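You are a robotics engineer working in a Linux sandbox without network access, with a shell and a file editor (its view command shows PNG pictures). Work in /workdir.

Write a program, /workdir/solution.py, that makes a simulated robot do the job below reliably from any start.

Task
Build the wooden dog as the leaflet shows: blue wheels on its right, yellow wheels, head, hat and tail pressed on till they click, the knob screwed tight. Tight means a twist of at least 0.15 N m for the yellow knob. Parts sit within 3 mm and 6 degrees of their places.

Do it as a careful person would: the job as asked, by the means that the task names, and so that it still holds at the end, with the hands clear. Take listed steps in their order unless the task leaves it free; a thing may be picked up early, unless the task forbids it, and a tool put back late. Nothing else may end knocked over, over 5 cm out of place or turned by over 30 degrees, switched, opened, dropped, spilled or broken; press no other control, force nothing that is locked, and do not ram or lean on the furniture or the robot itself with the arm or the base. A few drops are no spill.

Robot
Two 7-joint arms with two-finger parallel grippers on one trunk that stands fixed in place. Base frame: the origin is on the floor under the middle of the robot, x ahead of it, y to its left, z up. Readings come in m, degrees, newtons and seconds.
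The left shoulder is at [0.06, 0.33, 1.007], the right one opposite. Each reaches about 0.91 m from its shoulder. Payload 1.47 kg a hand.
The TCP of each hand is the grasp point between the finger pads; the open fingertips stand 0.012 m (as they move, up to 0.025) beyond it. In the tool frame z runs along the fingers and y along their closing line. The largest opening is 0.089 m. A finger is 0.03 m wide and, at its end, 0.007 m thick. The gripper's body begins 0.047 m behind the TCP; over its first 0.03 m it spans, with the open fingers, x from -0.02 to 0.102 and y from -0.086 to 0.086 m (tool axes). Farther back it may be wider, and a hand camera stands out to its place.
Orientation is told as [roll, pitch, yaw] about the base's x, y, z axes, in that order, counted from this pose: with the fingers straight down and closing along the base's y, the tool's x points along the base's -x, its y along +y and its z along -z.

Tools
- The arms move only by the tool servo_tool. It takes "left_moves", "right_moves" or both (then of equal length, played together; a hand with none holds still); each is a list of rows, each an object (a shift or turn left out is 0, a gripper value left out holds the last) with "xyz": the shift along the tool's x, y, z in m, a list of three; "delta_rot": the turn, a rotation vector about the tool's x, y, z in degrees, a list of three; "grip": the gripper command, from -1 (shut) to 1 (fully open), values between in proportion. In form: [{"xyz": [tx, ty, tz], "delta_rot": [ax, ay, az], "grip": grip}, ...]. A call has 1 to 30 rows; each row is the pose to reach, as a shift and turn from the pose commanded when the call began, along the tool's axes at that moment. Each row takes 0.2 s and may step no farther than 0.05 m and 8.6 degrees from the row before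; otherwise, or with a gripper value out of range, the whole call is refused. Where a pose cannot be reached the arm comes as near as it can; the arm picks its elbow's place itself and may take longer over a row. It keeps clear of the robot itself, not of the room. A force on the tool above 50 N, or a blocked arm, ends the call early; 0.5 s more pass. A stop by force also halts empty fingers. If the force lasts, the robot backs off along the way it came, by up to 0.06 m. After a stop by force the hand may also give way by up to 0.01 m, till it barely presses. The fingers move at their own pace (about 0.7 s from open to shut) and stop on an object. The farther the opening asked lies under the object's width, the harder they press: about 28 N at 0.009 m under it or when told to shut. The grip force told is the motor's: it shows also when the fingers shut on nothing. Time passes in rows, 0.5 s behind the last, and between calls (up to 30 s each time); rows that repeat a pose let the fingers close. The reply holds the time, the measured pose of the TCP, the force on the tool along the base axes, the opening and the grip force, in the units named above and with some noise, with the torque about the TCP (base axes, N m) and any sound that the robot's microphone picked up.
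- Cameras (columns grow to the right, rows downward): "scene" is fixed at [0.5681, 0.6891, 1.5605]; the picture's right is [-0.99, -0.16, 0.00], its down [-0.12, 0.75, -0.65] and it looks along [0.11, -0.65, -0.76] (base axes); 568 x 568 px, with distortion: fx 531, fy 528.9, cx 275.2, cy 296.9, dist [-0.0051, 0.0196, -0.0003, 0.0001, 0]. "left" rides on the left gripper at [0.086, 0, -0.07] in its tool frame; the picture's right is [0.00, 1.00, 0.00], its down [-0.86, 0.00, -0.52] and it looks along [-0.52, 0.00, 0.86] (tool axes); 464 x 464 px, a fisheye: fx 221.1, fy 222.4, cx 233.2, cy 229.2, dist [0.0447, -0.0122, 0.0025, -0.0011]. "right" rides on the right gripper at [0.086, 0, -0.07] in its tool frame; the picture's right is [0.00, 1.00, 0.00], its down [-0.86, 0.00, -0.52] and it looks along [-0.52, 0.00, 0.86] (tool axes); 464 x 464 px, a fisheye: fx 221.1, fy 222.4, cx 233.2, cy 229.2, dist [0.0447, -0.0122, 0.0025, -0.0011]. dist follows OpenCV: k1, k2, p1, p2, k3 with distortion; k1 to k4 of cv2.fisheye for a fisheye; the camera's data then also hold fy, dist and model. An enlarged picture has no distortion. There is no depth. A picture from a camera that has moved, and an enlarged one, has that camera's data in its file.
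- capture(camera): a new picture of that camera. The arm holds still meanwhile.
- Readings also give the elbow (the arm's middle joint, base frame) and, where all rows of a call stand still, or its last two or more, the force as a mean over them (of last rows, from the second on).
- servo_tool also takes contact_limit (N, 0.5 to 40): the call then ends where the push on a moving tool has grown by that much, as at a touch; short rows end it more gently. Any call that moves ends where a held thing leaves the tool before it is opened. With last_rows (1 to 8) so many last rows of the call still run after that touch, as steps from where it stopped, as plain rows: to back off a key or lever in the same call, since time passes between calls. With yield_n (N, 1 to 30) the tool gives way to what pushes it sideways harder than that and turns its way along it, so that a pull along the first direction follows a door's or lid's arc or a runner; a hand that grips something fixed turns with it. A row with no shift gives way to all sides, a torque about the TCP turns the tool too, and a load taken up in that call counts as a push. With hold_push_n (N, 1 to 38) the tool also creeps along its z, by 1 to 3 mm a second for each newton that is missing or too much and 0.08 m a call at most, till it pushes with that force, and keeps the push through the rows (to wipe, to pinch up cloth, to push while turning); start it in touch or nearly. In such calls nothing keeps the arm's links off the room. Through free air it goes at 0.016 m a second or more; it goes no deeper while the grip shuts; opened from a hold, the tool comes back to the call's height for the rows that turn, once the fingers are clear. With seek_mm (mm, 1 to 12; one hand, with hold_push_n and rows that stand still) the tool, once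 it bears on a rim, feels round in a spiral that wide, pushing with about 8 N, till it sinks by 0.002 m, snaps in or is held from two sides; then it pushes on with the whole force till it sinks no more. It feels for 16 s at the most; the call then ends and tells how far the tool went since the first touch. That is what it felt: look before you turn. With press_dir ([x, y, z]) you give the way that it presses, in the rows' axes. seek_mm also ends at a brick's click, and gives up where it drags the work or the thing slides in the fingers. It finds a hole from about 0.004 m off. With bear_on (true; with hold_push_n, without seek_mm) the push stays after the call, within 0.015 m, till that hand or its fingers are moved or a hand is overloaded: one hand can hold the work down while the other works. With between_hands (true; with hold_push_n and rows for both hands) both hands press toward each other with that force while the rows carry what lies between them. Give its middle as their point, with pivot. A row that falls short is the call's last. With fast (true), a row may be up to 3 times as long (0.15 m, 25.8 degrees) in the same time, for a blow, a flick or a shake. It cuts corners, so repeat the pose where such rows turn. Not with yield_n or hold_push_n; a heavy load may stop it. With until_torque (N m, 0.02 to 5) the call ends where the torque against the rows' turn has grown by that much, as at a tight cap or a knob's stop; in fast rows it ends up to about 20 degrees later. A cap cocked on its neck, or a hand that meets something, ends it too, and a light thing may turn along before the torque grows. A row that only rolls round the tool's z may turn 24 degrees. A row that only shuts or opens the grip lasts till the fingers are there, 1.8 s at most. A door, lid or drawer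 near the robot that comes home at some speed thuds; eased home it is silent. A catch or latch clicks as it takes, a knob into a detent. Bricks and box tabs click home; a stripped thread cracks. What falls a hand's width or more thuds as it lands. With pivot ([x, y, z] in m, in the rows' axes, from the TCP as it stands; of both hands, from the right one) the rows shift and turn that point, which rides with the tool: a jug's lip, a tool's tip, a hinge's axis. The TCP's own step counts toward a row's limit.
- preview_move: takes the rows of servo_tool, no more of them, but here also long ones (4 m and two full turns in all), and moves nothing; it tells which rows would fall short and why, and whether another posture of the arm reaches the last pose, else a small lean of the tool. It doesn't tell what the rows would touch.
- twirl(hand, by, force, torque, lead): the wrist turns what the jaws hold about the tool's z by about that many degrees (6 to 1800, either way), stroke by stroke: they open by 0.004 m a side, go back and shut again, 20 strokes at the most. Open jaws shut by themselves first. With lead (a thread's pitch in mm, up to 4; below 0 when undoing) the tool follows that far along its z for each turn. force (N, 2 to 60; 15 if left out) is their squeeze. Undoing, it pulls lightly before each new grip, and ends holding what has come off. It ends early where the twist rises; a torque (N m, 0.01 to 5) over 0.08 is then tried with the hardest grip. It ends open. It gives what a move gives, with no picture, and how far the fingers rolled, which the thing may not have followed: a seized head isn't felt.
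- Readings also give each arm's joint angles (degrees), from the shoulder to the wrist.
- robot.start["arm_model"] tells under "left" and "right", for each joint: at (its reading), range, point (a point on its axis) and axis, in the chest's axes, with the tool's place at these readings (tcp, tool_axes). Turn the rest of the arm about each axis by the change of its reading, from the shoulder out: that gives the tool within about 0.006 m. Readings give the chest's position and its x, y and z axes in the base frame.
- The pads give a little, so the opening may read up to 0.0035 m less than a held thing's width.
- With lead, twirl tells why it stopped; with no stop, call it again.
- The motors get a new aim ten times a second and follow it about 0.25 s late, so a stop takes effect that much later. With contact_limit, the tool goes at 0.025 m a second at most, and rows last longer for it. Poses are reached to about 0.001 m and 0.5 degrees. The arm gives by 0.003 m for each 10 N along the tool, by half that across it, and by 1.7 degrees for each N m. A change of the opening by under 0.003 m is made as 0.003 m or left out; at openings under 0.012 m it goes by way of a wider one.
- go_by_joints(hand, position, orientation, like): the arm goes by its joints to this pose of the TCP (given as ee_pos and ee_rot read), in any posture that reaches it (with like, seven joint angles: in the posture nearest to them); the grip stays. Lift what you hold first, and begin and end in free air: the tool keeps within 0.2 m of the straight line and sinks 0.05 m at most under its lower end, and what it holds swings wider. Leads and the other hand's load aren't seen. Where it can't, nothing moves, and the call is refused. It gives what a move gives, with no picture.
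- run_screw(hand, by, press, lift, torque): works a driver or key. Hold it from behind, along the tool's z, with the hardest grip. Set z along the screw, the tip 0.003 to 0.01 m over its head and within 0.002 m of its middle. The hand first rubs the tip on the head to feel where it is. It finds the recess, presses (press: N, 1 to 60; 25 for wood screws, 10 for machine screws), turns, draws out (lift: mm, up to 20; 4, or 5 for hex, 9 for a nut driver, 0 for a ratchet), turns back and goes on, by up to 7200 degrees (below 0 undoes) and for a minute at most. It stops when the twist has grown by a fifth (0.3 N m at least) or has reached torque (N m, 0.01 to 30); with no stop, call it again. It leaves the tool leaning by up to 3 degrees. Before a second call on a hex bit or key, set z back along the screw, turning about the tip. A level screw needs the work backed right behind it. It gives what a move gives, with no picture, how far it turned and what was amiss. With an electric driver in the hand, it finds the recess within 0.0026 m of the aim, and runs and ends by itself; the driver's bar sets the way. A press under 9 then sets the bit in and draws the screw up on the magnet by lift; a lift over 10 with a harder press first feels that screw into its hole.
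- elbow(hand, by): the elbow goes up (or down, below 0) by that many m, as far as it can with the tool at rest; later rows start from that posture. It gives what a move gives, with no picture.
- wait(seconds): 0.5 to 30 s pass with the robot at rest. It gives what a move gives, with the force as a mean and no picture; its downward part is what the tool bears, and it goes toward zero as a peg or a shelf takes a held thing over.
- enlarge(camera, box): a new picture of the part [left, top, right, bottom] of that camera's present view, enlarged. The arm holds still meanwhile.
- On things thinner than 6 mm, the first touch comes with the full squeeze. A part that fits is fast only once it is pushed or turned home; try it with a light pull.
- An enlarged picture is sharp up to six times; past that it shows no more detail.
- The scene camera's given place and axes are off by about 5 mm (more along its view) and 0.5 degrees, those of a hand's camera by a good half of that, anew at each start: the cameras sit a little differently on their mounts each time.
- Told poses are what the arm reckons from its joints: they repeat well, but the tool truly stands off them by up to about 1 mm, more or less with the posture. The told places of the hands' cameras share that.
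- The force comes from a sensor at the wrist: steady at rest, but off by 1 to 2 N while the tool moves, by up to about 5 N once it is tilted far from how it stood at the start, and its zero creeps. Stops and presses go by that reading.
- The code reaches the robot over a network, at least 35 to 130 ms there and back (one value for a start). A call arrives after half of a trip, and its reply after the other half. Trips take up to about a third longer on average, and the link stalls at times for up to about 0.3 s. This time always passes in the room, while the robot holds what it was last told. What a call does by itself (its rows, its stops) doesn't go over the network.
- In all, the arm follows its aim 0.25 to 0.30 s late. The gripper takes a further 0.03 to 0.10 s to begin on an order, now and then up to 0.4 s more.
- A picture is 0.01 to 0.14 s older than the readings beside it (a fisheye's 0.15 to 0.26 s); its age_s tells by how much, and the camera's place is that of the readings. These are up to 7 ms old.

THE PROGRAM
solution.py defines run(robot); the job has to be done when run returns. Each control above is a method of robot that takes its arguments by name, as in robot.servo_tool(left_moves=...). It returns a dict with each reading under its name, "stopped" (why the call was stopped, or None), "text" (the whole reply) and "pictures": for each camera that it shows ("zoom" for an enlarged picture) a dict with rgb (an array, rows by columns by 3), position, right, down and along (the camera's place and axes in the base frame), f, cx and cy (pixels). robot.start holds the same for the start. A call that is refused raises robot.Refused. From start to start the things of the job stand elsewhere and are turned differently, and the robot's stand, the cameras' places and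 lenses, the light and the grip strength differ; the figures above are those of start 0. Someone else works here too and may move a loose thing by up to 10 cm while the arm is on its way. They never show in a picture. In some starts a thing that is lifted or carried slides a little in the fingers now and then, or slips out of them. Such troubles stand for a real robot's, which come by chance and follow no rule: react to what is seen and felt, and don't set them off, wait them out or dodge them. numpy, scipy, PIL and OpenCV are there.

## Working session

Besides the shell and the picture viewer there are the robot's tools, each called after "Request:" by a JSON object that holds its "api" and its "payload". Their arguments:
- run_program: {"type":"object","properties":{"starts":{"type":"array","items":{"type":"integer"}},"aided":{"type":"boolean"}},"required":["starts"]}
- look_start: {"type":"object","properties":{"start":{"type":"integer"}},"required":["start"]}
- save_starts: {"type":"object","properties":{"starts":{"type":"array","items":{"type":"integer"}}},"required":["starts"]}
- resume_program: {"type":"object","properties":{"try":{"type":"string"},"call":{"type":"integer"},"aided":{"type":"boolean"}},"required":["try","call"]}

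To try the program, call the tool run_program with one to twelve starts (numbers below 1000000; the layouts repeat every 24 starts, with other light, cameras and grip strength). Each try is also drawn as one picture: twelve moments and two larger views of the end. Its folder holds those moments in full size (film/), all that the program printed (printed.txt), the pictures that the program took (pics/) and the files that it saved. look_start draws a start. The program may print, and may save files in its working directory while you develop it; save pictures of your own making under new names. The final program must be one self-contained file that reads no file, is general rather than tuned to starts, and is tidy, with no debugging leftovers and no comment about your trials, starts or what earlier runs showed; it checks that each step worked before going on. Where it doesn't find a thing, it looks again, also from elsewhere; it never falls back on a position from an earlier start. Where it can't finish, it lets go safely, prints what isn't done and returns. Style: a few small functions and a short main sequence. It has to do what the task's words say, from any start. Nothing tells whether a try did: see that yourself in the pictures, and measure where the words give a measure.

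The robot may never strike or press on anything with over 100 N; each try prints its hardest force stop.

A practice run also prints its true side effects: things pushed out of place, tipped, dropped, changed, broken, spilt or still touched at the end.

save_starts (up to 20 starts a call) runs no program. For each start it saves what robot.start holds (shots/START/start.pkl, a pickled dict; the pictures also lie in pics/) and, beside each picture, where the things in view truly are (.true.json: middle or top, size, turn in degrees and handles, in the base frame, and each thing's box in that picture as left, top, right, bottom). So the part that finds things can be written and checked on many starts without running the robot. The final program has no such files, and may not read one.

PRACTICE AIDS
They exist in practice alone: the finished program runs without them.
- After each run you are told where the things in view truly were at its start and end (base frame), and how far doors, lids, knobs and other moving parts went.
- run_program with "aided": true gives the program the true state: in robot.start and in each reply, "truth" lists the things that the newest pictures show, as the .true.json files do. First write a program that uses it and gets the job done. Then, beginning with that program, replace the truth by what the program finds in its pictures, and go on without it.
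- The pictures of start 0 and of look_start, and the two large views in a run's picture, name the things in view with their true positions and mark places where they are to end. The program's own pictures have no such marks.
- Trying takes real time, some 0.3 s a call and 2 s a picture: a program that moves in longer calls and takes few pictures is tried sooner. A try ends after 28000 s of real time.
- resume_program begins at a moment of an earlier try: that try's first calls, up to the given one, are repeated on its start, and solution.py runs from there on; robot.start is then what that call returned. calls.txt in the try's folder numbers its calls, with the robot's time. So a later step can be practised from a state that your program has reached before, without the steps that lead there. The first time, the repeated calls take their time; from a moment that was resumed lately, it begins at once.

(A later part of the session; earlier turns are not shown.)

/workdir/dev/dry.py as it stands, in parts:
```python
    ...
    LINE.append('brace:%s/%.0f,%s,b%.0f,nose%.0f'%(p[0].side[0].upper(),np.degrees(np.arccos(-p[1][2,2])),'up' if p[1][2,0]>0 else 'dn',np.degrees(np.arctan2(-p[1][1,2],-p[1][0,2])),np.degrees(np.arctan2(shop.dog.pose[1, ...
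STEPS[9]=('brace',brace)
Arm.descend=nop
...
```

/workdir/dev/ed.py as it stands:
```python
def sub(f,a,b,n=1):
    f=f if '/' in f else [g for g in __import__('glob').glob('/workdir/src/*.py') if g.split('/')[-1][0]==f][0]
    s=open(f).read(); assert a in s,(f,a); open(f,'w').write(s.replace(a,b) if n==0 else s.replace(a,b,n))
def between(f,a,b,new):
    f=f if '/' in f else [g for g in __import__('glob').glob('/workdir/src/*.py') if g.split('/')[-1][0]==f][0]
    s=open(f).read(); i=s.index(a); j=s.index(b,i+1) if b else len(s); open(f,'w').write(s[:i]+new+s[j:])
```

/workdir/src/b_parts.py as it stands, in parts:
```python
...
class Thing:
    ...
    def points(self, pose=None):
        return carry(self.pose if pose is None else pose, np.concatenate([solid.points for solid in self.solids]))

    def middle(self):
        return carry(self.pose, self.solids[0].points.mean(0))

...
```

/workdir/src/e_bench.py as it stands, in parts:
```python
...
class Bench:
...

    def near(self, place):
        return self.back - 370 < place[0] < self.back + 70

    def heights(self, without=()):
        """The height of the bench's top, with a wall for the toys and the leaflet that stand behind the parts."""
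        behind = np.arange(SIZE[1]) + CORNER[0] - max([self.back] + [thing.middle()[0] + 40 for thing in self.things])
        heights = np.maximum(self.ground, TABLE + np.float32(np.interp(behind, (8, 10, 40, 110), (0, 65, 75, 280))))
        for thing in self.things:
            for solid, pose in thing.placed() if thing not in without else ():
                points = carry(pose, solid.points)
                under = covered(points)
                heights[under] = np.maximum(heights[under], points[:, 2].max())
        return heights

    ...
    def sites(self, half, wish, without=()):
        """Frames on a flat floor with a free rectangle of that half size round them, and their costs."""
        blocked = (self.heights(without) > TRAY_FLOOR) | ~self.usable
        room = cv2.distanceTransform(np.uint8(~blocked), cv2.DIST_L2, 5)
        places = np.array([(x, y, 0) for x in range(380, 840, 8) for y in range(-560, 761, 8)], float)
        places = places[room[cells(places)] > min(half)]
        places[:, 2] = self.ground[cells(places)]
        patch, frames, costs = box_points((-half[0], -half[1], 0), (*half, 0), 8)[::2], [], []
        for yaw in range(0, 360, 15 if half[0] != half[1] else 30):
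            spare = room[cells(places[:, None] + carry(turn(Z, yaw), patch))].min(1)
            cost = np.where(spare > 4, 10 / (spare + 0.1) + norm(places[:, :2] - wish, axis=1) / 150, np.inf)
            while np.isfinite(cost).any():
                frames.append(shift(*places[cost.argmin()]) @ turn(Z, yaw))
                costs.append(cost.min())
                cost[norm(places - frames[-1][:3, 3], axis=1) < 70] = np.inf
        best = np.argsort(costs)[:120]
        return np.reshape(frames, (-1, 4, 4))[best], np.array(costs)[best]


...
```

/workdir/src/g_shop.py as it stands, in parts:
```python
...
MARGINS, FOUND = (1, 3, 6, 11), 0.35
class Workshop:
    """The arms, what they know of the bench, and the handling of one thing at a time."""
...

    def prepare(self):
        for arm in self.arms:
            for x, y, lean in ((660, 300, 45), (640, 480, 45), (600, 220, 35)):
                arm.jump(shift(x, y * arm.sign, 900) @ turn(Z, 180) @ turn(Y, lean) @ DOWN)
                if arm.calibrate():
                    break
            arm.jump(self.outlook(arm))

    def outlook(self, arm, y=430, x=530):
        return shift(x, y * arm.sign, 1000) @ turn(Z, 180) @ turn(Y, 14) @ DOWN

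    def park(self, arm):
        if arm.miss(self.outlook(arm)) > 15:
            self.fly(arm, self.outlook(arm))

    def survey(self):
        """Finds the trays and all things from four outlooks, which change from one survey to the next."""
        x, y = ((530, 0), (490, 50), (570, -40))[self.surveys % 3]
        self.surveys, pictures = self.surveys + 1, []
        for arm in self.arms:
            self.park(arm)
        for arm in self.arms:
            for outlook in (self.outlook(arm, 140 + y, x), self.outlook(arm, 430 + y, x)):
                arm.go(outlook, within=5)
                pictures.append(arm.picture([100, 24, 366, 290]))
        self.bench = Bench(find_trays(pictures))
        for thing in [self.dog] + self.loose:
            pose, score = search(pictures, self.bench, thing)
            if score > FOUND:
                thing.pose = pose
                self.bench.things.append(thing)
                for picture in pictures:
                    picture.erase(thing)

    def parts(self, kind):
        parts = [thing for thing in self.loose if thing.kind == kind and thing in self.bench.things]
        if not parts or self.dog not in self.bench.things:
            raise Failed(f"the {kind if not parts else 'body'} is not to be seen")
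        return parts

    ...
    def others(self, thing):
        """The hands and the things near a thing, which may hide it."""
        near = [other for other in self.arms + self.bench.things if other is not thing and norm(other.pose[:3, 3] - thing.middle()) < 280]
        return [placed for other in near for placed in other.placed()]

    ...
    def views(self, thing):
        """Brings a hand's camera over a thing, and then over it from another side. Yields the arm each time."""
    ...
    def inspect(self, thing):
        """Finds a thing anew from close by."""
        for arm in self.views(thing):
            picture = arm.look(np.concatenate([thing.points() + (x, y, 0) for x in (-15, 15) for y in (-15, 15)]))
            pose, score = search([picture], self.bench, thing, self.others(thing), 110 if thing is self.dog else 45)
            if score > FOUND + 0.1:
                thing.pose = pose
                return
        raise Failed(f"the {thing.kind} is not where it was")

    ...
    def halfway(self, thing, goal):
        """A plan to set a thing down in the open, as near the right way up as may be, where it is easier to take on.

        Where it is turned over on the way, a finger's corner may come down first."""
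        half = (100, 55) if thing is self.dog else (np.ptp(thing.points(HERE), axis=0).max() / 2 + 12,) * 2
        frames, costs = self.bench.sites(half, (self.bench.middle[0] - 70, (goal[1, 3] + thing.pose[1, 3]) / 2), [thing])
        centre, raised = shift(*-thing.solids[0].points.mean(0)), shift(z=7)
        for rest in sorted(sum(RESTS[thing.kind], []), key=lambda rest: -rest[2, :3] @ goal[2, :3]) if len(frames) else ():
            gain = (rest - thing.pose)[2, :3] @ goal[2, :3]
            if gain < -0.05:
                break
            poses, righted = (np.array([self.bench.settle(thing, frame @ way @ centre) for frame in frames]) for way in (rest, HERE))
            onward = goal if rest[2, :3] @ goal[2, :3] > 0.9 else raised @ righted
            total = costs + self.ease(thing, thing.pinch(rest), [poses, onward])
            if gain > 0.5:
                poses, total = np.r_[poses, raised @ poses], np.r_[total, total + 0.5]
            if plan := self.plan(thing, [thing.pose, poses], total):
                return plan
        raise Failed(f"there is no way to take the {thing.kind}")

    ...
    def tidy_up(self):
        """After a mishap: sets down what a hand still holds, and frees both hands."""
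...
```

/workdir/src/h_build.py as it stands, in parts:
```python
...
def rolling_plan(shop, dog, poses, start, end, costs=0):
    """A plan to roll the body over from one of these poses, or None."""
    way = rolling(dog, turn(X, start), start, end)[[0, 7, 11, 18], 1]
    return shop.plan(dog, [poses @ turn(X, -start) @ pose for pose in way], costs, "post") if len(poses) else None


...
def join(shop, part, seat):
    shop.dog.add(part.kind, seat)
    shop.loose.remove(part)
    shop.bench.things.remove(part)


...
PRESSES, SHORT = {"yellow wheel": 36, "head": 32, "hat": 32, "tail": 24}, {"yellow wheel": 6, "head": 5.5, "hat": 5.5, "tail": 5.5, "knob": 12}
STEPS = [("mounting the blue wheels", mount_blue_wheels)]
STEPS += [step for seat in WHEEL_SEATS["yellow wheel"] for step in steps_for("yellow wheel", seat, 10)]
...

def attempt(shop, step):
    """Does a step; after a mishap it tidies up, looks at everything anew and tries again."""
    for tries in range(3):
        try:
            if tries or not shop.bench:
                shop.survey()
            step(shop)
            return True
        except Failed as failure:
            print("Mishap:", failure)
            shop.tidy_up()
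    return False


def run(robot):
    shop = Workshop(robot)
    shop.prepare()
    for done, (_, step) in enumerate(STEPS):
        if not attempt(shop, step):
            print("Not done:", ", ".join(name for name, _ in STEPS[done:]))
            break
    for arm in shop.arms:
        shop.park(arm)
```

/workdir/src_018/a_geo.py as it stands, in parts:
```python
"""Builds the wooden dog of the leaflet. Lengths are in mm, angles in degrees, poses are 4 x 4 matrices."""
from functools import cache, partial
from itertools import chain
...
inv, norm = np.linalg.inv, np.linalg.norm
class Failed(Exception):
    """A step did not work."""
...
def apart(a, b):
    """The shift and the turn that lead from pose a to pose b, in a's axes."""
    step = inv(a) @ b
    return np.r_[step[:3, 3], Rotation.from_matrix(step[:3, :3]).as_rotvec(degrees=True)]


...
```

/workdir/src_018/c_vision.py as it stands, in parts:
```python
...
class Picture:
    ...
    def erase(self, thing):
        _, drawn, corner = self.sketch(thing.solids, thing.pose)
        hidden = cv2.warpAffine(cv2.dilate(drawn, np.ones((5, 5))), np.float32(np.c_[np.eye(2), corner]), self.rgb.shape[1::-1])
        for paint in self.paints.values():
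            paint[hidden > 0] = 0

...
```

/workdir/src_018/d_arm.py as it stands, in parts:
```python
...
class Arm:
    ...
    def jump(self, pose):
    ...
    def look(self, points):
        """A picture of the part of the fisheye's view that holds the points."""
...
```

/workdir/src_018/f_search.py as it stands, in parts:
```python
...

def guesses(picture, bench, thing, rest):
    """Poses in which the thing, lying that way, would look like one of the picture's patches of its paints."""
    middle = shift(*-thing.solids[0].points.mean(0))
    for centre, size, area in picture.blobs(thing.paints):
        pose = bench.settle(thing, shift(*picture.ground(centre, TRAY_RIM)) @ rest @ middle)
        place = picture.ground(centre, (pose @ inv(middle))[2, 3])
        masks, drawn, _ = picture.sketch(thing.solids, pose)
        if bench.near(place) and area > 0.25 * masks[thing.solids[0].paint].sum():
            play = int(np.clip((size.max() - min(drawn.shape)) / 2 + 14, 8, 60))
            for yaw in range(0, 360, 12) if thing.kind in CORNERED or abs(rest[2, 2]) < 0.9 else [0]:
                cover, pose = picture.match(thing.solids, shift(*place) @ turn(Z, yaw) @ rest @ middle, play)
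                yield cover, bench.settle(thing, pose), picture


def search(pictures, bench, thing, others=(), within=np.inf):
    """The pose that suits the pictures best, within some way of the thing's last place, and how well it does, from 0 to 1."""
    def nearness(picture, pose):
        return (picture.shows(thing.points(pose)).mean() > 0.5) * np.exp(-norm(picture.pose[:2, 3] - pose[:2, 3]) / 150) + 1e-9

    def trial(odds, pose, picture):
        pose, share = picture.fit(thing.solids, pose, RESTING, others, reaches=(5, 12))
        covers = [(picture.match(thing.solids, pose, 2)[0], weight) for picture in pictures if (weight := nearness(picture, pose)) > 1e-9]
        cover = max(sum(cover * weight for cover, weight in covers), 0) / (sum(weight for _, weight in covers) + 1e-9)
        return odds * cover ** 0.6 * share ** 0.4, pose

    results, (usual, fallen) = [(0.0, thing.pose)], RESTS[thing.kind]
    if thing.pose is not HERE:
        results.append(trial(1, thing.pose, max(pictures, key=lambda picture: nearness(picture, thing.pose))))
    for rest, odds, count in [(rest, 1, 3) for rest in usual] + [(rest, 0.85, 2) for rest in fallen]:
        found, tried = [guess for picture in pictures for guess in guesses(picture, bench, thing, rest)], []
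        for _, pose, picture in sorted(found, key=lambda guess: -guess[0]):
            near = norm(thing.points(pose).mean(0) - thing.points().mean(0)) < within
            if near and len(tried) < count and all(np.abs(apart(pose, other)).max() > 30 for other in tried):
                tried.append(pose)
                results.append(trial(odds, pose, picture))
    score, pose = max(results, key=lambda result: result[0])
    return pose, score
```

```bash
cd /workdir; cat > /tmp/e2.py <<'EOF'
exec(open('/workdir/dev/ed.py').read())
between('e','    def near(self','    def heights','''    def among_parts(self, place, beyond):
        return self.back - 370 < place[0] < self.back + beyond

''')
sub('f','def guesses(picture, bench, thing, rest):','def guesses(picture, bench, thing, rest, likely):')
sub('f','if bench.near(place) and area','if likely(place) and area')
between('f','def search(','    def nearness','''def search(pictures, bench, thing, likely, others=()):
    """The pose at a likely place that suits the pictures best, and how well it does, from 0 to 1."""
''')
sub('f','guesses(picture, bench, thing, rest)], []','guesses(picture, bench, thing, rest, likely)], []')
between('f','            near = norm(thing.points(pose)','                tried.append','''            if len(tried) < count and all(np.abs(apart(pose, other)).max() > 30 for other in tried):
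''')
between('g','''        for thing in [self.dog] + self.loose:
            pose, score''','    def parts','''        for beyond, enough in ((70, FOUND), (190, FOUND + 0.25)):
            for thing in [thing for thing in [self.dog] + self.loose if thing not in self.bench.things]:
                pose, score = search(pictures, self.bench, thing, partial(self.bench.among_parts, beyond=beyond))
                if score > enough:
                    thing.pose = pose
                    self.bench.things.append(thing)
                    for picture in pictures:
                        picture.erase(thing)

''')
between('g','''        for arm in self.views(thing):
            picture = arm.look''','            if score > FOUND + 0.1','''        def likely(place):
            return norm(place - thing.middle()) < (140 if thing is self.dog else 55)

        for arm in self.views(thing):
            picture = arm.look(np.concatenate([thing.points() + (x, y, 0) for x in (-15, 15) for y in (-15, 15)]))
            pose, score = search([picture], self.bench, thing, likely, self.others(thing))
''')
sub('e','''        best = np.argsort(costs)[:120]
        return np.reshape(frames, (-1, 4, 4))[best], np.array(costs)[best]''','''        if not frames:
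            raise Failed("there is no room on the bench")
        best = np.argsort(costs)[:120]
        return np.array(frames)[best], np.array(costs)[best]''')
sub('g',' @ goal[2, :3]) if len(frames) else ():',' @ goal[2, :3]):')
sub('h',', costs, "post") if len(poses) else None',', costs, "post")')
between('h','def attempt(',None,'''def attempt(shop, step):
    """Does a step; after a mishap it tidies up, looks at everything anew and tries again."""
    for tries in range(4):
        try:
            if tries and shop.bench:
                shop.survey()
            step(shop)
            return True
        except Failed as failure:
            print("Mishap:", failure)
            shop.tidy_up()
    return False


def run(robot):
    shop = Workshop(robot)
    for done, (_, step) in enumerate(STEPS):
        if not attempt(shop, step):
            print("Not done:", ", ".join(name for name, _ in STEPS[done:]))
            break
    for arm in shop.arms:
        with suppress(Failed):
            shop.park(arm)
''')
sub('a','from functools','from contextlib import suppress\nfrom functools')
sub('h','STEPS = [("mounting','STEPS = [("finding the parts", Workshop.prepare), ("mounting')
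sub('g','''    def prepare(self):
''','''    def prepare(self):
        """Calibrates the hands' cameras and takes a first look."""
''')
sub('g','''            arm.jump(self.outlook(arm))
''','''            arm.jump(self.outlook(arm))
        self.survey()
''')
sub('/workdir/dev/dry.py','STEPS[9]=','del STEPS[0]\nSTEPS[9]=')
EOF
python /tmp/e2.py; python dev/mk.py trace; cat dev/found.py | head -30; cat dev/d14.py | head -40
```

```text
"""caches the surveyed layouts"""
exec(open('/workdir/dev/d14.py').read().rsplit("if __name__",1)[0])
for s in map(int,sys.argv[1:]):
    P=[load(f'/workdir/runs/015_start{s}',i)[0] for i in (2,3,4,5)]; T=find_trays(P); B=Bench(T); out=[]
    for k in ORDER:
        th=Thing(k); th.pose,score=search(P,B,th); B.things.append(th); out.append(score)
        for p in P: p.erase(th)
    pickle.dump((T,[(t.kind,t.pose) for t in B.things]),open(f'/workdir/dev/lay{s}.pkl','wb')); print(s,np.array(out))
exec(open('/workdir/dev/show.py').read().split("if __name__")[0])
exec(open('/workdir/dev/trays.py').read()); exec(open('/workdir/dev/aided.py').read())
import json
def truth(n):
    seen={}
    for c in ('scene','left','right'):
        for t in json.load(open(f'/workdir/shots/{n}/pics/000_{c}.true.json'))['things']:
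            if 'tilt' in t: seen[t['name'],tuple(t['centre'])]=t
    return list(seen.values())
ORDER=["body","head","saddle","blue wheel","blue wheel","yellow wheel","yellow wheel","drum","ears","collar","knob","hat","tail"]
def mid(t): P=t.points(HERE); return carry(t.pose,(P.min(0)+P.max(0))/2)
if __name__=='__main__' and len(sys.argv)>1:
  for s in map(int,sys.argv[1:]):
    P=[load(f'/workdir/runs/015_start{s}',i)[0] for i in (2,3,4,5)]; t=time.time()
    T=[shift(*a[:2])@turn(Z,a[2]) for a in TRAYS[s]]; B=Bench(T); G=true_bench(truth(s),T).things; out=[]
    for k in ORDER:
        th=Thing(k,HERE); th.pose,score=search(P,B,th); B.things.append(th)
        for p in P: p.erase(th)
        g=min([g for g in G if g.kind==k],key=lambda g:norm(mid(g)-mid(th)))
        e=norm(mid(g)-mid(th)); up=abs(g.pose[2,2]-th.pose[2,2])>.3
        a=np.degrees(np.arccos(np.clip(g.pose[:3,0]@th.pose[:3,0] if k!='tail' else g.pose[:3,2]@th.pose[:3,2],-1,1)))
        if k in('saddle','ears'): a=min(a,180-a)
        out.append(f"{k[:4]} {score:.2f} {e:.0f}"+(f"/{a:.0f}" if k in('body','head','saddle','ears','tail') else '')+(' UP' if up else ''))
    print(s,' | '.join(out),'%.0fs'%(time.time()-t),flush=True)
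```

```bash
cd /workdir; (for i in $(seq 1 12); do sleep 300; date; top -b -n 1 | head -13 | tail -11; done > /tmp/top.txt 2>&1 &) ; echo started
```

```text
started
```

Request:
{"api": "run_program", "payload": {"starts": [1,6,13,15]}}

```text
start 1: the program ran to its end; ended at 1692 s after 840 calls; force stops 0; side effects: none; picture: runs/020_start1/film.png
truly, at the start (base frame, m): wooden dog body middle [0.65, -0.069, 0.751], turned -54.0 degrees; blue wheel with axle middle [0.617, 0.096, 0.747], turned -96.0 degrees; blue wheel with axle middle [0.705, 0.19, 0.747], turned -90.0 degrees; gold dog collar middle [0.487, 0.125, 0.71], turned 107.0 degrees; pair of dog ears middle [0.523, -0.061, 0.723], turned -77.0 degrees; green saddle middle [0.585, -0.458, 0.72], turned 110.0 degrees; little drum middle [0.562, -0.586, 0.718], turned -137.0 degrees; yellow wheel middle [0.549, 0.122, 0.717], turned -177.0 degrees; yellow wheel middle [0.549, 0.215, 0.717], turned 91.0 degrees; wooden dog head middle [0.552, -0.333, 0.733], turned -111.0 degrees; yellow knob middle [0.658, -0.49, 0.721], turned -121.0 degrees; wooden dog tail middle [0.708, 0.324, 0.719], turned -178.0 degrees; little blue hat middle [0.717, -0.426, 0.723], turned -117.0 degrees; tray of wheels middle [0.645, 0.19, 0.712], turned -90.0 degrees; left birch drawer middle [0.631, -0.056, 0.591], slid to 0.0 (shut 0.0, open 0.304)
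truly, at the end (base frame, m): wooden dog body middle [0.636, -0.087, 0.762], turned 89.0 degrees; blue wheel with axle middle [0.635, -0.027, 0.729], turned -91.0 degrees; blue wheel with axle middle [0.632, -0.146, 0.729], turned -91.0 degrees; gold dog collar middle [0.635, -0.153, 0.771], turned 134.0 degrees; pair of dog ears middle [0.635, -0.152, 0.806], turned -90.0 degrees; green saddle middle [0.636, -0.079, 0.761], turned -91.0 degrees; little drum middle [0.636, -0.079, 0.784], turned -79.0 degrees; yellow wheel middle [0.667, -0.147, 0.729], turned 89.0 degrees; yellow wheel middle [0.67, -0.027, 0.729], turned 89.0 degrees; wooden dog head middle [0.635, -0.163, 0.805], turned 90.0 degrees; yellow knob middle [0.636, -0.079, 0.809], turned -17.0 degrees; wooden dog tail middle [0.636, 0.12, 0.734], turned 174.0 degrees; little blue hat middle [0.635, -0.153, 0.836], turned -91.0 degrees; tray of dog parts middle [0.632, -0.373, 0.712], turned -91.0 degrees; tray of wheels middle [0.645, 0.19, 0.712], turned -90.0 degrees; middle birch drawer middle [0.631, -0.478, 0.591], slid to 0.0 (shut 0.0, open 0.304)
truly, parts that move: left birch drawer slides from 0 (shut) to 304 (open) mm: 0 at the start, 0 to 0 on the way, 0 at the end; top grey drawer slides from 0 (shut) to 296 (open) mm: 0 at the start, 0 to 0 on the way, 0 at the end; middle birch drawer slides from 0 (shut) to 304 (open) mm: 0 at the start, 0 to 0 on the way, 0 at the end
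Mishap: the right hand met something on its way down
Mishap: the tail has shifted in the fingers
Mishap: the tail has shifted in the fingers
Mishap: the tail has shifted in the fingers
Mishap: the tail has shifted in the fingers
Not done: putting the tail on, pressing the tail home

start 6: the program ran to its end; ended at 1318 s after 653 calls; force stops 0; side effects: none; picture: runs/020_start6/film.png
truly, at the start (base frame, m): wooden dog body middle [0.634, 0.095, 0.751], turned -160.0 degrees; blue wheel with axle middle [0.73, 0.237, 0.747], turned 13.0 degrees; blue wheel with axle middle [0.699, 0.345, 0.747], turned -89.0 degrees; gold dog collar middle [0.616, 0.613, 0.71], turned -55.0 degrees; pair of dog ears middle [0.517, -0.123, 0.725], turned 67.0 degrees; green saddle middle [0.49, -0.224, 0.718], turned -89.0 degrees; little drum middle [0.685, -0.407, 0.718], turned -84.0 degrees; yellow wheel middle [0.537, 0.268, 0.717], turned 176.0 degrees; yellow wheel middle [0.544, 0.328, 0.717], turned 47.0 degrees; wooden dog head middle [0.617, -0.088, 0.733], turned 78.0 degrees; yellow knob middle [0.722, -0.251, 0.721], turned -47.0 degrees; wooden dog tail middle [0.697, 0.43, 0.734], turned -89.0 degrees; little blue hat middle [0.7, -0.19, 0.723], turned -90.0 degrees; tray of dog parts middle [0.64, -0.19, 0.712], turned -90.0 degrees; tray of wheels middle [0.639, 0.344, 0.712], turned -89.0 degrees
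truly, at the end (base frame, m): wooden dog body middle [0.556, 0.081, 0.762], turned 90.0 degrees; blue wheel with axle middle [0.553, 0.141, 0.729], turned 91.0 degrees; blue wheel with axle middle [0.554, 0.022, 0.729], turned -90.0 degrees; gold dog collar middle [0.557, 0.015, 0.771], turned -115.0 degrees; pair of dog ears middle [0.557, 0.016, 0.806], turned 90.0 degrees; green saddle middle [0.556, 0.09, 0.761], turned -90.0 degrees; little drum middle [0.556, 0.089, 0.784], turned -40.0 degrees; yellow wheel middle [0.588, 0.141, 0.729], turned -90.0 degrees; yellow wheel middle [0.589, 0.022, 0.729], turned 90.0 degrees; wooden dog head middle [0.556, 0.005, 0.805], turned 90.0 degrees; yellow knob middle [0.556, 0.089, 0.809], turned -16.0 degrees; wooden dog tail middle [0.556, 0.155, 0.791], turned -120.0 degrees; little blue hat middle [0.556, 0.015, 0.836], turned -87.0 degrees; tray of wheels middle [0.639, 0.344, 0.712], turned -89.0 degrees; glockenspiel mallet middle [0.762, -0.47, 0.713], turned -90.0 degrees; tray of dog parts middle [0.64, -0.19, 0.712], turned -90.0 degrees
truly, parts that move: left birch drawer slides from 0 (shut) to 304 (open) mm: 0 at the start, 0 to 0 on the way, 0 at the end; top grey drawer slides from 0 (shut) to 296 (open) mm: 0 at the start, 0 to 0 on the way, 0 at the end; middle birch drawer slides from 0 (shut) to 304 (open) mm: 0 at the start, 0 to 0 on the way, 0 at the end; middle grey drawer slides from 0 (shut) to 296 (open) mm: 0 at the start, 0 to 0 on the way, 0 at the end
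Mishap: there is no way to take the yellow wheel

start 13: the program ran to its end; ended at 1256 s after 644 calls; force stops 0; side effects: none; picture: runs/020_start13/film.png
truly, at the start (base frame, m): wooden dog body middle [0.635, 0.093, 0.751], turned 137.0 degrees; blue wheel with axle middle [0.694, 0.286, 0.747], turned 124.0 degrees; blue wheel with axle middle [0.467, 0.141, 0.742], turned 123.0 degrees; gold dog collar middle [0.602, 0.487, 0.715], turned 123.0 degrees; pair of dog ears middle [0.557, -0.399, 0.723], turned 25.0 degrees; green saddle middle [0.625, -0.101, 0.72], turned 61.0 degrees; little drum middle [0.512, 0.027, 0.718], turned -83.0 degrees; yellow wheel middle [0.505, 0.32, 0.717], turned -59.0 degrees; yellow wheel middle [0.517, 0.411, 0.717], turned 157.0 degrees; wooden dog head middle [0.51, -0.091, 0.733], turned -9.0 degrees; yellow knob middle [0.673, -0.234, 0.721], turned -98.0 degrees; wooden dog tail middle [0.655, 0.475, 0.734], turned -90.0 degrees; little blue hat middle [0.644, -0.183, 0.723], turned 38.0 degrees; tray of dog parts middle [0.59, -0.19, 0.712], turned -90.0 degrees; tray of wheels middle [0.595, 0.39, 0.712], turned -90.0 degrees; left birch drawer middle [0.581, 0.144, 0.591], slid to 0.0 (shut 0.0, open 0.304)
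truly, at the end (base frame, m): wooden dog body middle [0.572, 0.104, 0.762], turned -46.0 degrees; blue wheel with axle middle [0.532, 0.148, 0.729], turned -46.0 degrees; blue wheel with axle middle [0.616, 0.063, 0.729], turned -46.0 degrees; gold dog collar middle [0.526, 0.151, 0.771], turned 107.0 degrees; pair of dog ears middle [0.527, 0.151, 0.806], turned 135.0 degrees; green saddle middle [0.578, 0.098, 0.761], turned -46.0 degrees; little drum middle [0.578, 0.098, 0.784], turned -132.0 degrees; yellow wheel middle [0.591, 0.038, 0.729], turned 134.0 degrees; yellow wheel middle [0.507, 0.124, 0.729], turned -46.0 degrees; wooden dog head middle [0.519, 0.158, 0.805], turned -46.0 degrees; yellow knob middle [0.578, 0.098, 0.809], turned -84.0 degrees; wooden dog tail middle [0.623, 0.05, 0.791], turned -151.0 degrees; little blue hat middle [0.526, 0.151, 0.836], turned 70.0 degrees; tray of wheels middle [0.595, 0.39, 0.712], turned -90.0 degrees; glockenspiel mallet middle [0.712, -0.47, 0.713], turned -90.0 degrees; tray of dog parts middle [0.59, -0.19, 0.712], turned -90.0 degrees
truly, parts that move: left birch drawer slides from 0 (shut) to 304 (open) mm: 0 at the start, 0 to 0 on the way, 0 at the end; top grey drawer slides from 0 (shut) to 296 (open) mm: 0 at the start, 0 to 0 on the way, 0 at the end; middle birch drawer slides from 0 (shut) to 304 (open) mm: 0 at the start, 0 to 0 on the way, 0 at the end

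start 15: the program ran to its end; ended at 932 s after 491 calls; force stops 0; side effects: pup knob is still touched; picture: runs/020_start15/film.png
truly, at the start (base frame, m): wooden dog body middle [0.667, 0.077, 0.751], turned -180.0 degrees; blue wheel with axle middle [0.546, 0.163, 0.742], turned -28.0 degrees; blue wheel with axle middle [0.539, 0.443, 0.747], turned 14.0 degrees; gold dog collar middle [0.491, 0.372, 0.71], turned -115.0 degrees; pair of dog ears middle [0.605, -0.005, 0.723], turned -120.0 degrees; green saddle middle [0.581, -0.259, 0.72], turned -98.0 degrees; little drum middle [0.632, -0.343, 0.723], turned 127.0 degrees; yellow wheel middle [0.62, 0.273, 0.717], turned 168.0 degrees; yellow wheel middle [0.585, 0.34, 0.717], turned -90.0 degrees; wooden dog head middle [0.601, -0.179, 0.733], turned 63.0 degrees; yellow knob middle [0.698, -0.37, 0.721], turned 40.0 degrees; wooden dog tail middle [0.711, 0.457, 0.719], turned 86.0 degrees; little blue hat middle [0.713, -0.268, 0.723], turned 21.0 degrees; tray of dog parts middle [0.641, -0.245, 0.712], turned -90.0 degrees; middle birch drawer middle [0.631, -0.328, 0.591], slid to 0.0 (shut 0.0, open 0.304); green hexagon block middle [0.858, -0.349, 0.724], turned -39.0 degrees
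truly, at the end (base frame, m): wooden dog body middle [0.604, 0.327, 0.767], turned -90.0 degrees; blue wheel with axle middle [0.606, 0.267, 0.734], turned -90.0 degrees; blue wheel with axle middle [0.606, 0.387, 0.734], turned 90.0 degrees; gold dog collar middle [0.491, 0.372, 0.71], turned -115.0 degrees; pair of dog ears middle [0.605, -0.005, 0.723], turned -120.0 degrees; green saddle middle [0.605, 0.32, 0.766], turned -90.0 degrees; little drum middle [0.604, 0.319, 0.789], turned 171.0 degrees; yellow wheel middle [0.571, 0.267, 0.734], turned 90.0 degrees; yellow wheel middle [0.571, 0.387, 0.734], turned 90.0 degrees; wooden dog head middle [0.601, -0.179, 0.733], turned 63.0 degrees; yellow knob middle [0.154, -0.049, 0.06], turned 45.0 degrees; wooden dog tail middle [0.71, 0.457, 0.719], turned 86.0 degrees; little blue hat middle [0.713, -0.268, 0.723], turned 21.0 degrees; tray of wheels middle [0.645, 0.34, 0.712], turned -90.0 degrees; tray of dog parts middle [0.641, -0.245, 0.712], turned -90.0 degrees; glockenspiel mallet middle [0.762, -0.52, 0.713], turned -90.0 degrees
truly, parts that move: middle birch drawer slides from 0 (shut) to 304 (open) mm: 0 at the start, 0 to 0 on the way, 0 at the end; left birch drawer slides from 0 (shut) to 304 (open) mm: 0 at the start, 0 to 0 on the way, 0 at the end; top grey drawer slides from 0 (shut) to 296 (open) mm: 0 at the start, 0 to 0 on the way, 0 at the end
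Mishap: the blue wheel is not where it was
Mishap: the knob has not stayed on
Mishap: the knob is not to be seen
Mishap: the knob is not to be seen
Mishap: the place is out of reach
Not done: putting the knob on, screwing the knob tight, putting the collar on, putting the head on, pressing the head home, putting the ears on, putting the hat on, pressing the hat home, putting the tail on, pressing the tail home
```

```bash
cd /workdir; head -36 /tmp/top.txt | cut -c1-110; for s in 1 6 13 15; do echo == $s; grep -E "^STEP|MISHAP|SEATED" runs/020_start$s/log.txt | cut -c1-110 | tr '\n' ';' | sed 's/putting the //g; s/pressing the/pr/g; s/STEP //g; s/  */ /g'; echo; done
```

```text
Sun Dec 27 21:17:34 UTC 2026
%Cpu(s): 97.6 us,  2.4 sy,  0.0 ni,  0.0 id,  0.0 wa,  0.0 hi,  0.0 si,  0.0 st 
MiB Mem :   3984.7 total,   3009.8 free,    894.3 used,    302.2 buff/cache     
MiB Swap:      0.0 total,      0.0 free,      0.0 used.   3090.5 avail Mem 

  PID USER      PR  NI    VIRT    RES    SHR S  %CPU  %MEM     TIME+ COMMAND
 5073 agent     20   0  584024 198200  63444 R  78.1   4.9   0:32.41 python3.13
 5080 agent     20   0  587812 201916  63388 R  68.3   4.9   0:44.18 python3.13
 5076 agent     20   0  592648 206752  63364 R  48.8   5.1   0:35.60 python3.13
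    1 root      10 -10   70760  17340   9968 S   4.9   0.4   0:58.08 process_a+
  441 root      20   0   21540  15832   5556 S   4.9   0.4   1:47.90 python3.13
    2 root      20   0       0      0      0 S   0.0   0.0   0:00.02 kthreadd
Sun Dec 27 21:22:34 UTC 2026
%Cpu(s):  2.4 us,  2.4 sy,  0.0 ni, 95.2 id,  0.0 wa,  0.0 hi,  0.0 si,  0.0 st 
MiB Mem :   3984.7 total,   2999.5 free,    885.9 used,    322.3 buff/cache     
MiB Swap:      0.0 total,      0.0 free,      0.0 used.   3098.9 avail Mem 

  PID USER      PR  NI    VIRT    RES    SHR S  %CPU  %MEM     TIME+ COMMAND
    1 root      10 -10   70376  16940   9968 S   0.0   0.4   0:59.50 process_a+
    2 root      20   0       0      0      0 S   0.0   0.0   0:00.02 kthreadd
    3 root      20   0       0      0      0 S   0.0   0.0   0:00.00 pool_work+
    4 root       0 -20       0      0      0 I   0.0   0.0   0:00.00 kworker/R+
    5 root       0 -20       0      0      0 I   0.0   0.0   0:00.00 kworker/R+
    6 root       0 -20       0      0      0 I   0.0   0.0   0:00.00 kworker/R+
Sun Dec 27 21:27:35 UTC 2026
%Cpu(s):  2.4 us,  2.4 sy,  0.0 ni, 95.1 id,  0.0 wa,  0.0 hi,  0.0 si,  0.0 st 
MiB Mem :   3984.7 total,   3001.4 free,    883.6 used,    323.6 buff/cache     
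MiB Swap:      0.0 total,      0.0 free,      0.0 used.   3101.2 avail Mem 

  PID USER      PR  NI    VIRT    RES    SHR S  %CPU  %MEM     TIME+ COMMAND
    1 root      10 -10   70864  17436   9968 S   4.9   0.4   1:00.99 process_a+
  441 root      20   0   21540  15832   5556 S   4.9   0.4   1:51.25 python3.13
    2 root      20   0       0      0      0 S   0.0   0.0   0:00.02 kthreadd
    3 root      20   0       0      0      0 S   0.0   0.0   0:00.00 pool_work+
    4 root       0 -20       0      0      0 I   0.0   0.0   0:00.00 kworker/R+
    5 root       0 -20       0      0      0 I   0.0   0.0   0:00.00 kworker/R+
== 1
0 finding the parts call 0;1 mounting the blue wheels call 20;2 yellow wheel on call 148; SEATED yellow wheel True [ 0.26 0.18 2.9 0.03 -0.4 0.34];3 pr yellow wheel home call 178;4 yellow wheel on call 190; SEATED yellow wheel True [ 0.28 0.42 1.77 0.11 -0.06 -0.18];5 pr yellow wheel home call 220;6 standing the dog up call 232;7 saddle on call 276; SEATED saddle True [-0.29 -0.32 -0.91 0.08 0.17 0.14];8 drum on call 308; SEATED drum True [ 0.44 -0.21 0.83 0.7 0.11 -0.61];9 knob on call 340; SEATED knob True [-0.99 -0.27 7.92 0.06 -0.5 -0.1 ];10 screwing the knob tight call 372; SEATED knob True [0.19 0.22 0.31 0.05 0.18 0.04];11 collar on call 435; SEATED collar True [-0.07 -0.19 0.01 -0.17 -0.1 0.08];12 head on call 467;MISHAP the right hand met something on its way down; SEATED head True [-0.25 0.02 0.84 0.24 0.38 0.52];13 pr head home call 550;14 ears on call 550; SEATED ears True [ 0.15 -0.45 0.5 -0.32 -0.47 0.87];15 hat on call 581; SEATED hat True [-0.74 -0.5 1.63 0.57 1.71 0.18];16 pr hat home call 613;17 tail on call 613;MISHAP the tail has shifted in the fingers;MISHAP the tail has shifted in the fingers;MISHAP the tail has shifted in the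 fingers;MISHAP the tail has shifted in the fingers;
== 6
0 finding the parts call 0;1 mounting the blue wheels call 20;2 yellow wheel on call 146;MISHAP there is no way to take the yellow wheel; SEATED yellow wheel True [ 0.08 0.03 2.66 0.06 -0.3 -0.12];3 pr yellow wheel home call 200;4 yellow wheel on call 212; SEATED yellow wheel True [ 0.05 -0.1 2.5 0.51 0.2 -0.11];5 pr yellow wheel home call 244;6 standing the dog up call 256;7 saddle on call 300; SEATED saddle True [-0.06 -0.2 -0.89 0.27 0.15 0.52];8 drum on call 331; SEATED drum True [ 0.28 0.05 0.94 -0.06 0.08 -0.36];9 knob on call 362; SEATED knob True [ 0.15 -0.33 7.94 0.45 0.18 -0.06];10 screwing the knob tight call 392; SEATED knob True [-0.04 0.15 0.35 0.01 0.13 0.77];11 collar on call 455; SEATED collar True [ 0.36 -0.55 0.25 -0.01 -0.6 0.11];12 head on call 487; SEATED head True [-0.44 0.3 1.48 -0.02 0.68 -0.16];13 pr head home call 543;14 ears on call 552; SEATED ears True [ 0.74 0.09 0.19 0.29 -0.74 0.04];15 hat on call 584; SEATED hat True [-0.3 -0.08 1.55 0.04 0.85 -0.46];16 pr hat home call 613;17 tail on call 621; SEATED tail True [-0.02 -0.07 0.01 0.08 0.02 0.03];18 pr tail home call 652;
== 13
0 finding the parts call 0;1 mounting the blue wheels call 20;2 yellow wheel on call 145; SEATED yellow wheel True [ 0.36 -0.08 1.07 0.57 0.59 0.06];3 pr yellow wheel home call 175;4 yellow wheel on call 189; SEATED yellow wheel True [ 0.19 -0.83 2.3 -0.4 0.08 0.06];5 pr yellow wheel home call 220;6 standing the dog up call 232;7 saddle on call 277; SEATED saddle True [-0.19 -0.14 -0.25 0.44 0.09 0.21];8 drum on call 311; SEATED drum True [ 0.47 0.23 0.62 -0.57 -0.09 -0.68];9 knob on call 342; SEATED knob True [-0.33 0.64 8.7 -0.12 0.73 -0.44];10 screwing the knob tight call 371; SEATED knob True [ 0.02 0.28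 0.48 -0.15 0.05 -0.4 ];11 collar on call 437; SEATED collar True [ 0.1 0.18 0.15 -0.62 -0.77 0.47];12 head on call 468; SEATED head True [ 0.08 0.49 1.89 0.36 -0.33 0.32];13 pr head home call 526;14 ears on call 535; SEATED ears True [-0.54 0.46 0.11 0.97 0.05 0.48];15 hat on call 567; SEATED hat True [ 0.37 0.53 1.76 -0.19 1.07 0.53];16 pr hat home call 598;17 tail on call 607; SEATED tail True [-0.16 0.09 1.32 -0.18 -0.1 0.04];18 pr tail home call 635;
== 15
0 finding the parts call 0;1 mounting the blue wheels call 20;MISHAP the blue wheel is not where it was;2 yellow wheel on call 173; SEATED yellow wheel True [-0.19 -0.32 3.33 -0.48 -0.47 0.17];3 pr yellow wheel home call 204;4 yellow wheel on call 216; SEATED yellow wheel True [ 0.23 -0.22 2.71 0.19 0.17 -0.07];5 pr yellow wheel home call 248;6 standing the dog up call 261;7 saddle on call 306; SEATED saddle True [ 0.54 -0.42 -0.69 -0.66 -0.06 -0.1 ];8 drum on call 338; SEATED drum False [ 0. 0. 0. -0. 0. 0.]; SEATED drum False [0. 0. 0. 0. 0. 0.]; SEATED drum True [-0.84 -0.14 0.36 0.3 -0.83 -0.2 ];9 knob on call 385; SEATED knob False [-0. -0. 8.5 -0. -0. 0. ]; SEATED knob False [0. 0. 8.5 0. 0. 0. ]; SEATED knob False [-0. 0. 8.5 -0. 0. 0. ];MISHAP the knob has not stayed on;MISHAP the knob is not to be seen;MISHAP the knob is not to be seen;MISHAP the place is out of reach;
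```

```bash
cd /workdir; sed -n '/^STEP 17/,$p' runs/020_start1/log.txt | cut -c1-200 | grep -v "search body" | head -48; echo; sed -n '/^STEP 8/,$p' runs/020_start15/log.txt | cut -c1-210 | grep -v -E "search (head|ears|collar|hat|tail)"| head -70
```

```text
STEP 17 putting the tail on call 613
    v80 search tail 0.82 [731.05 326.35 721.83] up [-0.99  0.   -0.11]
     #622 t1284 servo l {'contact_limit': 6} [708.3 314.9 738.3] F [-0.1, -0.4, -0.1] T [0.08, -0.03, 0.04] w60.4 g0  
    v81 fit red 2 share 0.80 at [587.44 176.64 746.32] moved [ 0.33  0.59  0.19  2.08 -0.41 -1.33]
     #630 t1297 servo l {'contact_limit': 4} [598.7 152.7 741.1] F [-0.3, 0.0, -0.2] T [0.02, -0.07, 0.04] w48.4 g28  
     #635 t1304 servo l {'contact_limit': 3} [598.4 153.4 737.2] F [-0.1, 0.1, 0.3] T [0.02, -0.04, 0.04] w48.4 g28 9: TOUCH 
    v82 search tail 0.86 [587.37 177.11 722.03] up [-0.99 -0.   -0.11]
     #645 t1326 servo l {'contact_limit': 6} [587.8 155.4 742. ] F [-1.7, 0.7, -1.0] T [0.01, -0.24, -0.08] w31.6 g0  
     #650 t1337 servo l {'contact_limit': 6} [557.9 112.1 762.2] F [-0.9, 0.8, 0.3] T [-0.03, -0.03, -0.06] w19.6 g28  
    v83 fit red 2 share 0.74 at [580.57 111.95 742.88] moved [-0.36  0.14  0.39  0.32  0.91  0.  ]
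     #654 t1341 servo l {'contact_limit': 4} [558.1 111.9 741.7] F [-0.7, 0.7, 0.6] T [-0.02, 0.03, -0.05] w19.6 g28  
     #659 t1348 servo l {'contact_limit': 3} [558.1 111.8 733.8] F [-0.4, 0.5, 1.1] T [-0.01, 0.0, -0.03] w19.6 g28 12: TOUCH 
    v84 search tail 0.72 [579.45 111.87 709.97] up [-0.  0.  1.]
     #669 t1365 servo l {'contact_limit': 6} [579.  112.2 738.4] F [-0.3, 0.0, 0.0] T [0.02, -0.07, 0.05] w32.0 g0  
    v85 fit red 43 share 0.76 at [635.45 -86.53 716.89] moved [-1.07 -0.59  0.31  0.2   0.61 -0.1 ]
    v86 fit red 2 share 0.40 at [637.32 -11.39 790.12] moved [ 0.26 -0.06  0.61 -0.26 -0.13  0.  ]
    v86 fit red 2 share 0.39 at [637.26 -11.33 790.03] moved [ 0.34 -0.07  0.52 -0.29 -0.09  0.07]
MISHAP the tail has shifted in the fingers
     #677 t1376 servo l  [638.2 -10.6 856.4] F [-0.3, -0.3, -0.1] T [0.07, -0.06, 0.04] w20.0 g28  left hand out of reach, approached as far as the arm can: row 5 (row 5: joint 1 at its end (1 is at t
     #680 t1383 servo l {'contact_limit': 6} [636.1 119.9 762.6] F [0.1, 0.2, -0.1] T [0.0, -0.01, 0.05] w20.0 g28  
    v87 fit red 2 share 0.51 at [635.99 119.98 734.97] moved [ 0.28 -0.01  0.56 -0.18 -0.02  0.  ]
    v87 fit red 2 share 0.51 at [635.91 120.03 734.88] moved [ 0.36 -0.02  0.47 -0.2  -0.    0.  ]
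     #684 t1387 servo l {'contact_limit': 4} [636.1 120.2 743.3] F [0.1, 0.1, 0.0] T [0.01, -0.01, 0.04] w20.0 g27  
     #689 t1393 servo l {'contact_limit': 3} [636.2 120.  738.3] F [0.1, -0.1, 0.1] T [0.03, -0.02, 0.04] w20.0 g28 7: TOUCH 
    v88 search tail 0.52 [638.9  121.1  709.95] up [0. 0. 1.]
    v92 search tail 0.73 [636.54 119.52 709.97] up [-0.  0.  1.]
     #717 t1460 servo l {'contact_limit': 6} [636.  119.7 738.8] F [-0.2, 0.2, -0.1] T [-0.01, -0.05, 0.04] w32.0 g0  
    v93 fit red 43 share 0.75 at [635.6  -86.35 716.93] moved [-1.76 -0.93 -0.19  0.22  0.6  -0.3 ]
    v94 fit red 2 share 0.38 at [638.23 -10.94 790.61] moved [ 0.06 -0.01  0.4   0.19 -0.15  0.  ]
    v94 fit red 2 share 0.38 at [638.26 -10.96 790.65] moved [ 0.02  0.    0.44  0.22 -0.15  0.03]
MISHAP the tail has shifted in the fingers
     #725 t1472 servo l  [638.8  -9.9 863.6] F [-0.2, 0.2, -0.3] T [0.0, -0.05, 0.04] w20.0 g28  left hand out of reach, approached as far as the arm can: row 5 (row 5: joint 1 at its end (1 is at the
     #728 t1478 servo l {'contact_limit': 6} [635.9 120.  763.4] F [-0.5, -0.1, -0.4] T [0.03, -0.05, 0.03] w20.0 g28  
    v95 fit red 2 share 0.48 at [635.73 120.21 735.16] moved [ 0.06  0.04  0.35  0.28 -0.06  0.02]
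    v95 fit red 2 share 0.48 at [635.74 120.2  735.17] moved [ 0.06  0.05  0.36  0.31 -0.05  0.03]
     #732 t1483 servo l {'contact_limit': 4} [635.7 119.8 743. ] F [0.0, 0.1, -0.3] T [0.0, -0.01, 0.04] w20.0 g28  
     #737 t1489 servo l {'contact_limit': 3} [635.8 119.6 738.2] F [-0.2, 0.6, 0.2] T [-0.05, -0.02, 0.03] w20.0 g28 9: TOUCH 
    v96 search tail 0.59 [638.29 120.86 709.95] up [0. 0. 1.]
    v100 search tail 0.73 [636.52 119.66 710.07] up [-0. -0.  1.]
     #765 t1555 servo l {'contact_limit': 6} [636.9 119.7 738.5] F [-0.5, 0.2, -0.1] T [-0.02, -0.09, 0.04] w31.6 g0  
    v101 fit red 43 share 0.73 at [636.06 -86.37 716.91] moved [-0.99 -0.79 -0.19  0.18  0.17 -0.17]
    v102 fit red 2 share 0.31 at [637.49 -10.86 792.15] moved [ 0.48  0.2   1.04  0.37  0.62 -0.  ]
    v102 fit red 2 share 0.35 at [636.2   -9.78 789.36] moved [ 2.15  0.37 -1.75  1.57  4.75 -0.1 ]
MISHAP the tail has shifted in the fingers
     #773 t1566 servo l  [639.6  -9.6 845.6] F [-0.2, 0.2, -0.3] T [-0.01, -0.04, 0.04] w19.6 g28  left hand out of reach, approached as far as the arm can: row 4 (row 4: joint 1 at its end (1 is at t
     #776 t1573 servo l {'contact_limit': 6} [636.3 120.3 763. ] F [-0.2, 0.3, -0.1] T [-0.04, -0.04, 0.04] w19.6 g28  
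    v103 fit red 2 share 0.50 at [635.75 120.73 735.78] moved [0.72 0.02 1.17 0.19 0.03 0.01]
    v103 fit red 2 share 0.50 at [635.54 120.92 735.5 ] moved [1.   0.04 0.89 0.2  0.11 0.04]

STEP 8 putting the drum on call 338
    v45 search drum 0.75 [ 631.   -342.74  710.14] up [-0.  0.  1.]
     #347 t634 servo r {'contact_limit': 6} [ 621.8 -342.9  744.3] F [0.6, -0.1, -0.3] T [0.01, 0.02, 0.03] w51.8 g0  
     #352 t644 servo r {'contact_limit': 6} [599.1 312.7 860.7] F [0.0, 0.2, -0.7] T [0.02, -0.03, -0.01] w39.7 g29  
    v46 fit red 23 share 0.88 at [603.04 326.45 722.47] moved [-1.37 -0.18 -0.    0.19  0.32 -0.29]
    v47 fit white 5 share 0.85 at [605.88 318.8  828.02] moved [-0.24  0.19  1.38 -0.22 -0.19 -0.  ]
     #359 t652 servo r {'contact_limit': 3} [596.  311.7 850. ] F [0.1, 0.0, -0.4] T [0.02, 0.0, 0.02] w39.0 g28  
     #364 t661 servo r {'contact_limit': 5} [596.2 312.3 820.8] F [0.1, 0.0, -0.6] T [0.02, -0.02, 0.01] w39.0 g28  
     #365 t663 servo r {'contact_limit': 5} [596.2 313.1 810.5] F [-0.3, 0.5, 2.0] T [0.04, -0.01, 0.0] w39.0 g28  
    v48 fit red 23 share 0.90 at [603.33 327.75 721.96] moved [ 0.3   1.3  -0.51 -0.29  0.16  0.07]
    v49 fit white 5 share 0.00 at [603.75 320.22 777.03] moved [ 0.  0.  0. -0.  0.  0.]
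    SEATED drum False [ 0.  0.  0. -0.  0.  0.]
    v50 fit red 23 share 0.89 at [605.03 328.15 721.58] moved [ 1.7   0.41 -0.38 -0.05 -0.28  0.37]
    v51 fit white 5 share 0.00 at [605.23 320.68 776.65] moved [0. 0. 0. 0. 0. 0.]
    SEATED drum False [0. 0. 0. 0. 0. 0.]
    v52 fit red 23 share 0.92 at [604.29 326.57 722.19] moved [-0.74 -1.58  0.61 -0.43 -0.05 -0.23]
    v53 fit white 5 share 0.94 at [603.92 318.83 777.69] moved [-0.49 -0.68  0.37  0.79 -0.38 -0.19]
    SEATED drum True [-0.84 -0.14  0.36  0.3  -0.83 -0.2 ]
STEP 9 putting the knob on call 385
     #389 t701 servo r {'contact_limit': 6} [ 676.7 -370.8  798.9] F [0.3, -0.1, -0.2] T [0.03, 0.03, 0.03] w51.5 g0  
    v54 search knob 0.82 [ 697.92 -369.63  710.23] up [-0.  0.  1.]
     #395 t713 servo r {'contact_limit': 6} [ 696.  -360.1  740.9] F [0.2, -0.1, 0.0] T [0.02, 0.02, 0.01] w39.7 g0  
    v55 fit red 28 share 0.89 at [602.62 327.44 722.38] moved [-1.67  0.87  0.19  0.13  0.44 -0.09]
    v56 fit yellow 1 share 0.78 at [603.7  318.81 827.58] moved [ 0.89  0.1   1.75  0.01 -0.05 -0.04]
     #405 t729 servo r {'contact_limit': 3} [597.3 315.5 846.3] F [-0.1, 0.1, -0.5] T [0.01, -0.03, 0.0] w28.2 g28  
     #410 t735 servo r {'contact_limit': 5} [597.8 315.8 844.2] F [0.1, 0.1, 0.2] T [0.02, -0.03, 0.01] w28.2 g28 7: TOUCH 
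    v57 fit red 28 share 0.90 at [603.   327.29 722.1 ] moved [ 0.37 -0.15 -0.28 -0.    0.37 -0.02]
    v58 fit yellow 1 share 0.00 at [604.44 320.63 811.7 ] moved [0. 0. 0. 0. 0. 0.]
    SEATED knob False [-0.  -0.   8.5 -0.  -0.   0. ]
    v59 fit red 28 share 0.91 at [604.81 327.53 721.99] moved [ 1.82  0.24 -0.11  0.07 -0.31  0.4 ]
    v60 fit yellow 1 share 0.00 at [605.83 320.77 811.59] moved [ 0.  0.  0. -0.  0.  0.]
    SEATED knob False [0.  0.  8.5 0.  0.  0. ]
    v61 fit red 28 share 0.95 at [604.12 325.58 722.12] moved [-0.69 -1.95  0.13 -0.29 -0.11 -0.27]
    v62 fit yellow 1 share 0.02 at [605.28 319.16 810.96] moved [ 0.34 -0.12 -0.79 -0.01 -0.02 -0.13]
    SEATED knob False [-0.   0.   8.5 -0.   0.   0. ]
MISHAP the knob has not stayed on
    v63 search body 0.69 [607.04 327.83 721.96] up [ 0. -0.  1.]
    v63 search knob 0.34 [ 762.25 -699.57  718.73] up [-1.  0.  0.]
    v63 search knob 0.50 [ 817.16 -508.7   705.  ] up [ 0. -0.  1.]
MISHAP the knob is not to be seen
    v67 search body 0.73 [606.43 327.8  722.16] up [-0. -0.  1.]
    v67 search knob 0.27 [ 743.46 -691.69  718.71] up [-1.  0. -0.]
    v67 search knob 0.51 [ 819.01 -507.52  705.01] up [-0. -0.  1.]
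MISHAP the knob is not to be seen
    v71 search body 0.69 [606.43 327.29 722.28] up [-0.01 -0.    1.  ]
    v71 search knob 0.53 [ 821.94 -504.98  705.06] up [-0.  0.  1.]
    v75 search knob 0.38 [ 819.08 -501.13  718.71] up [-1.  0. -0.]
MISHAP the place is out of reach
```

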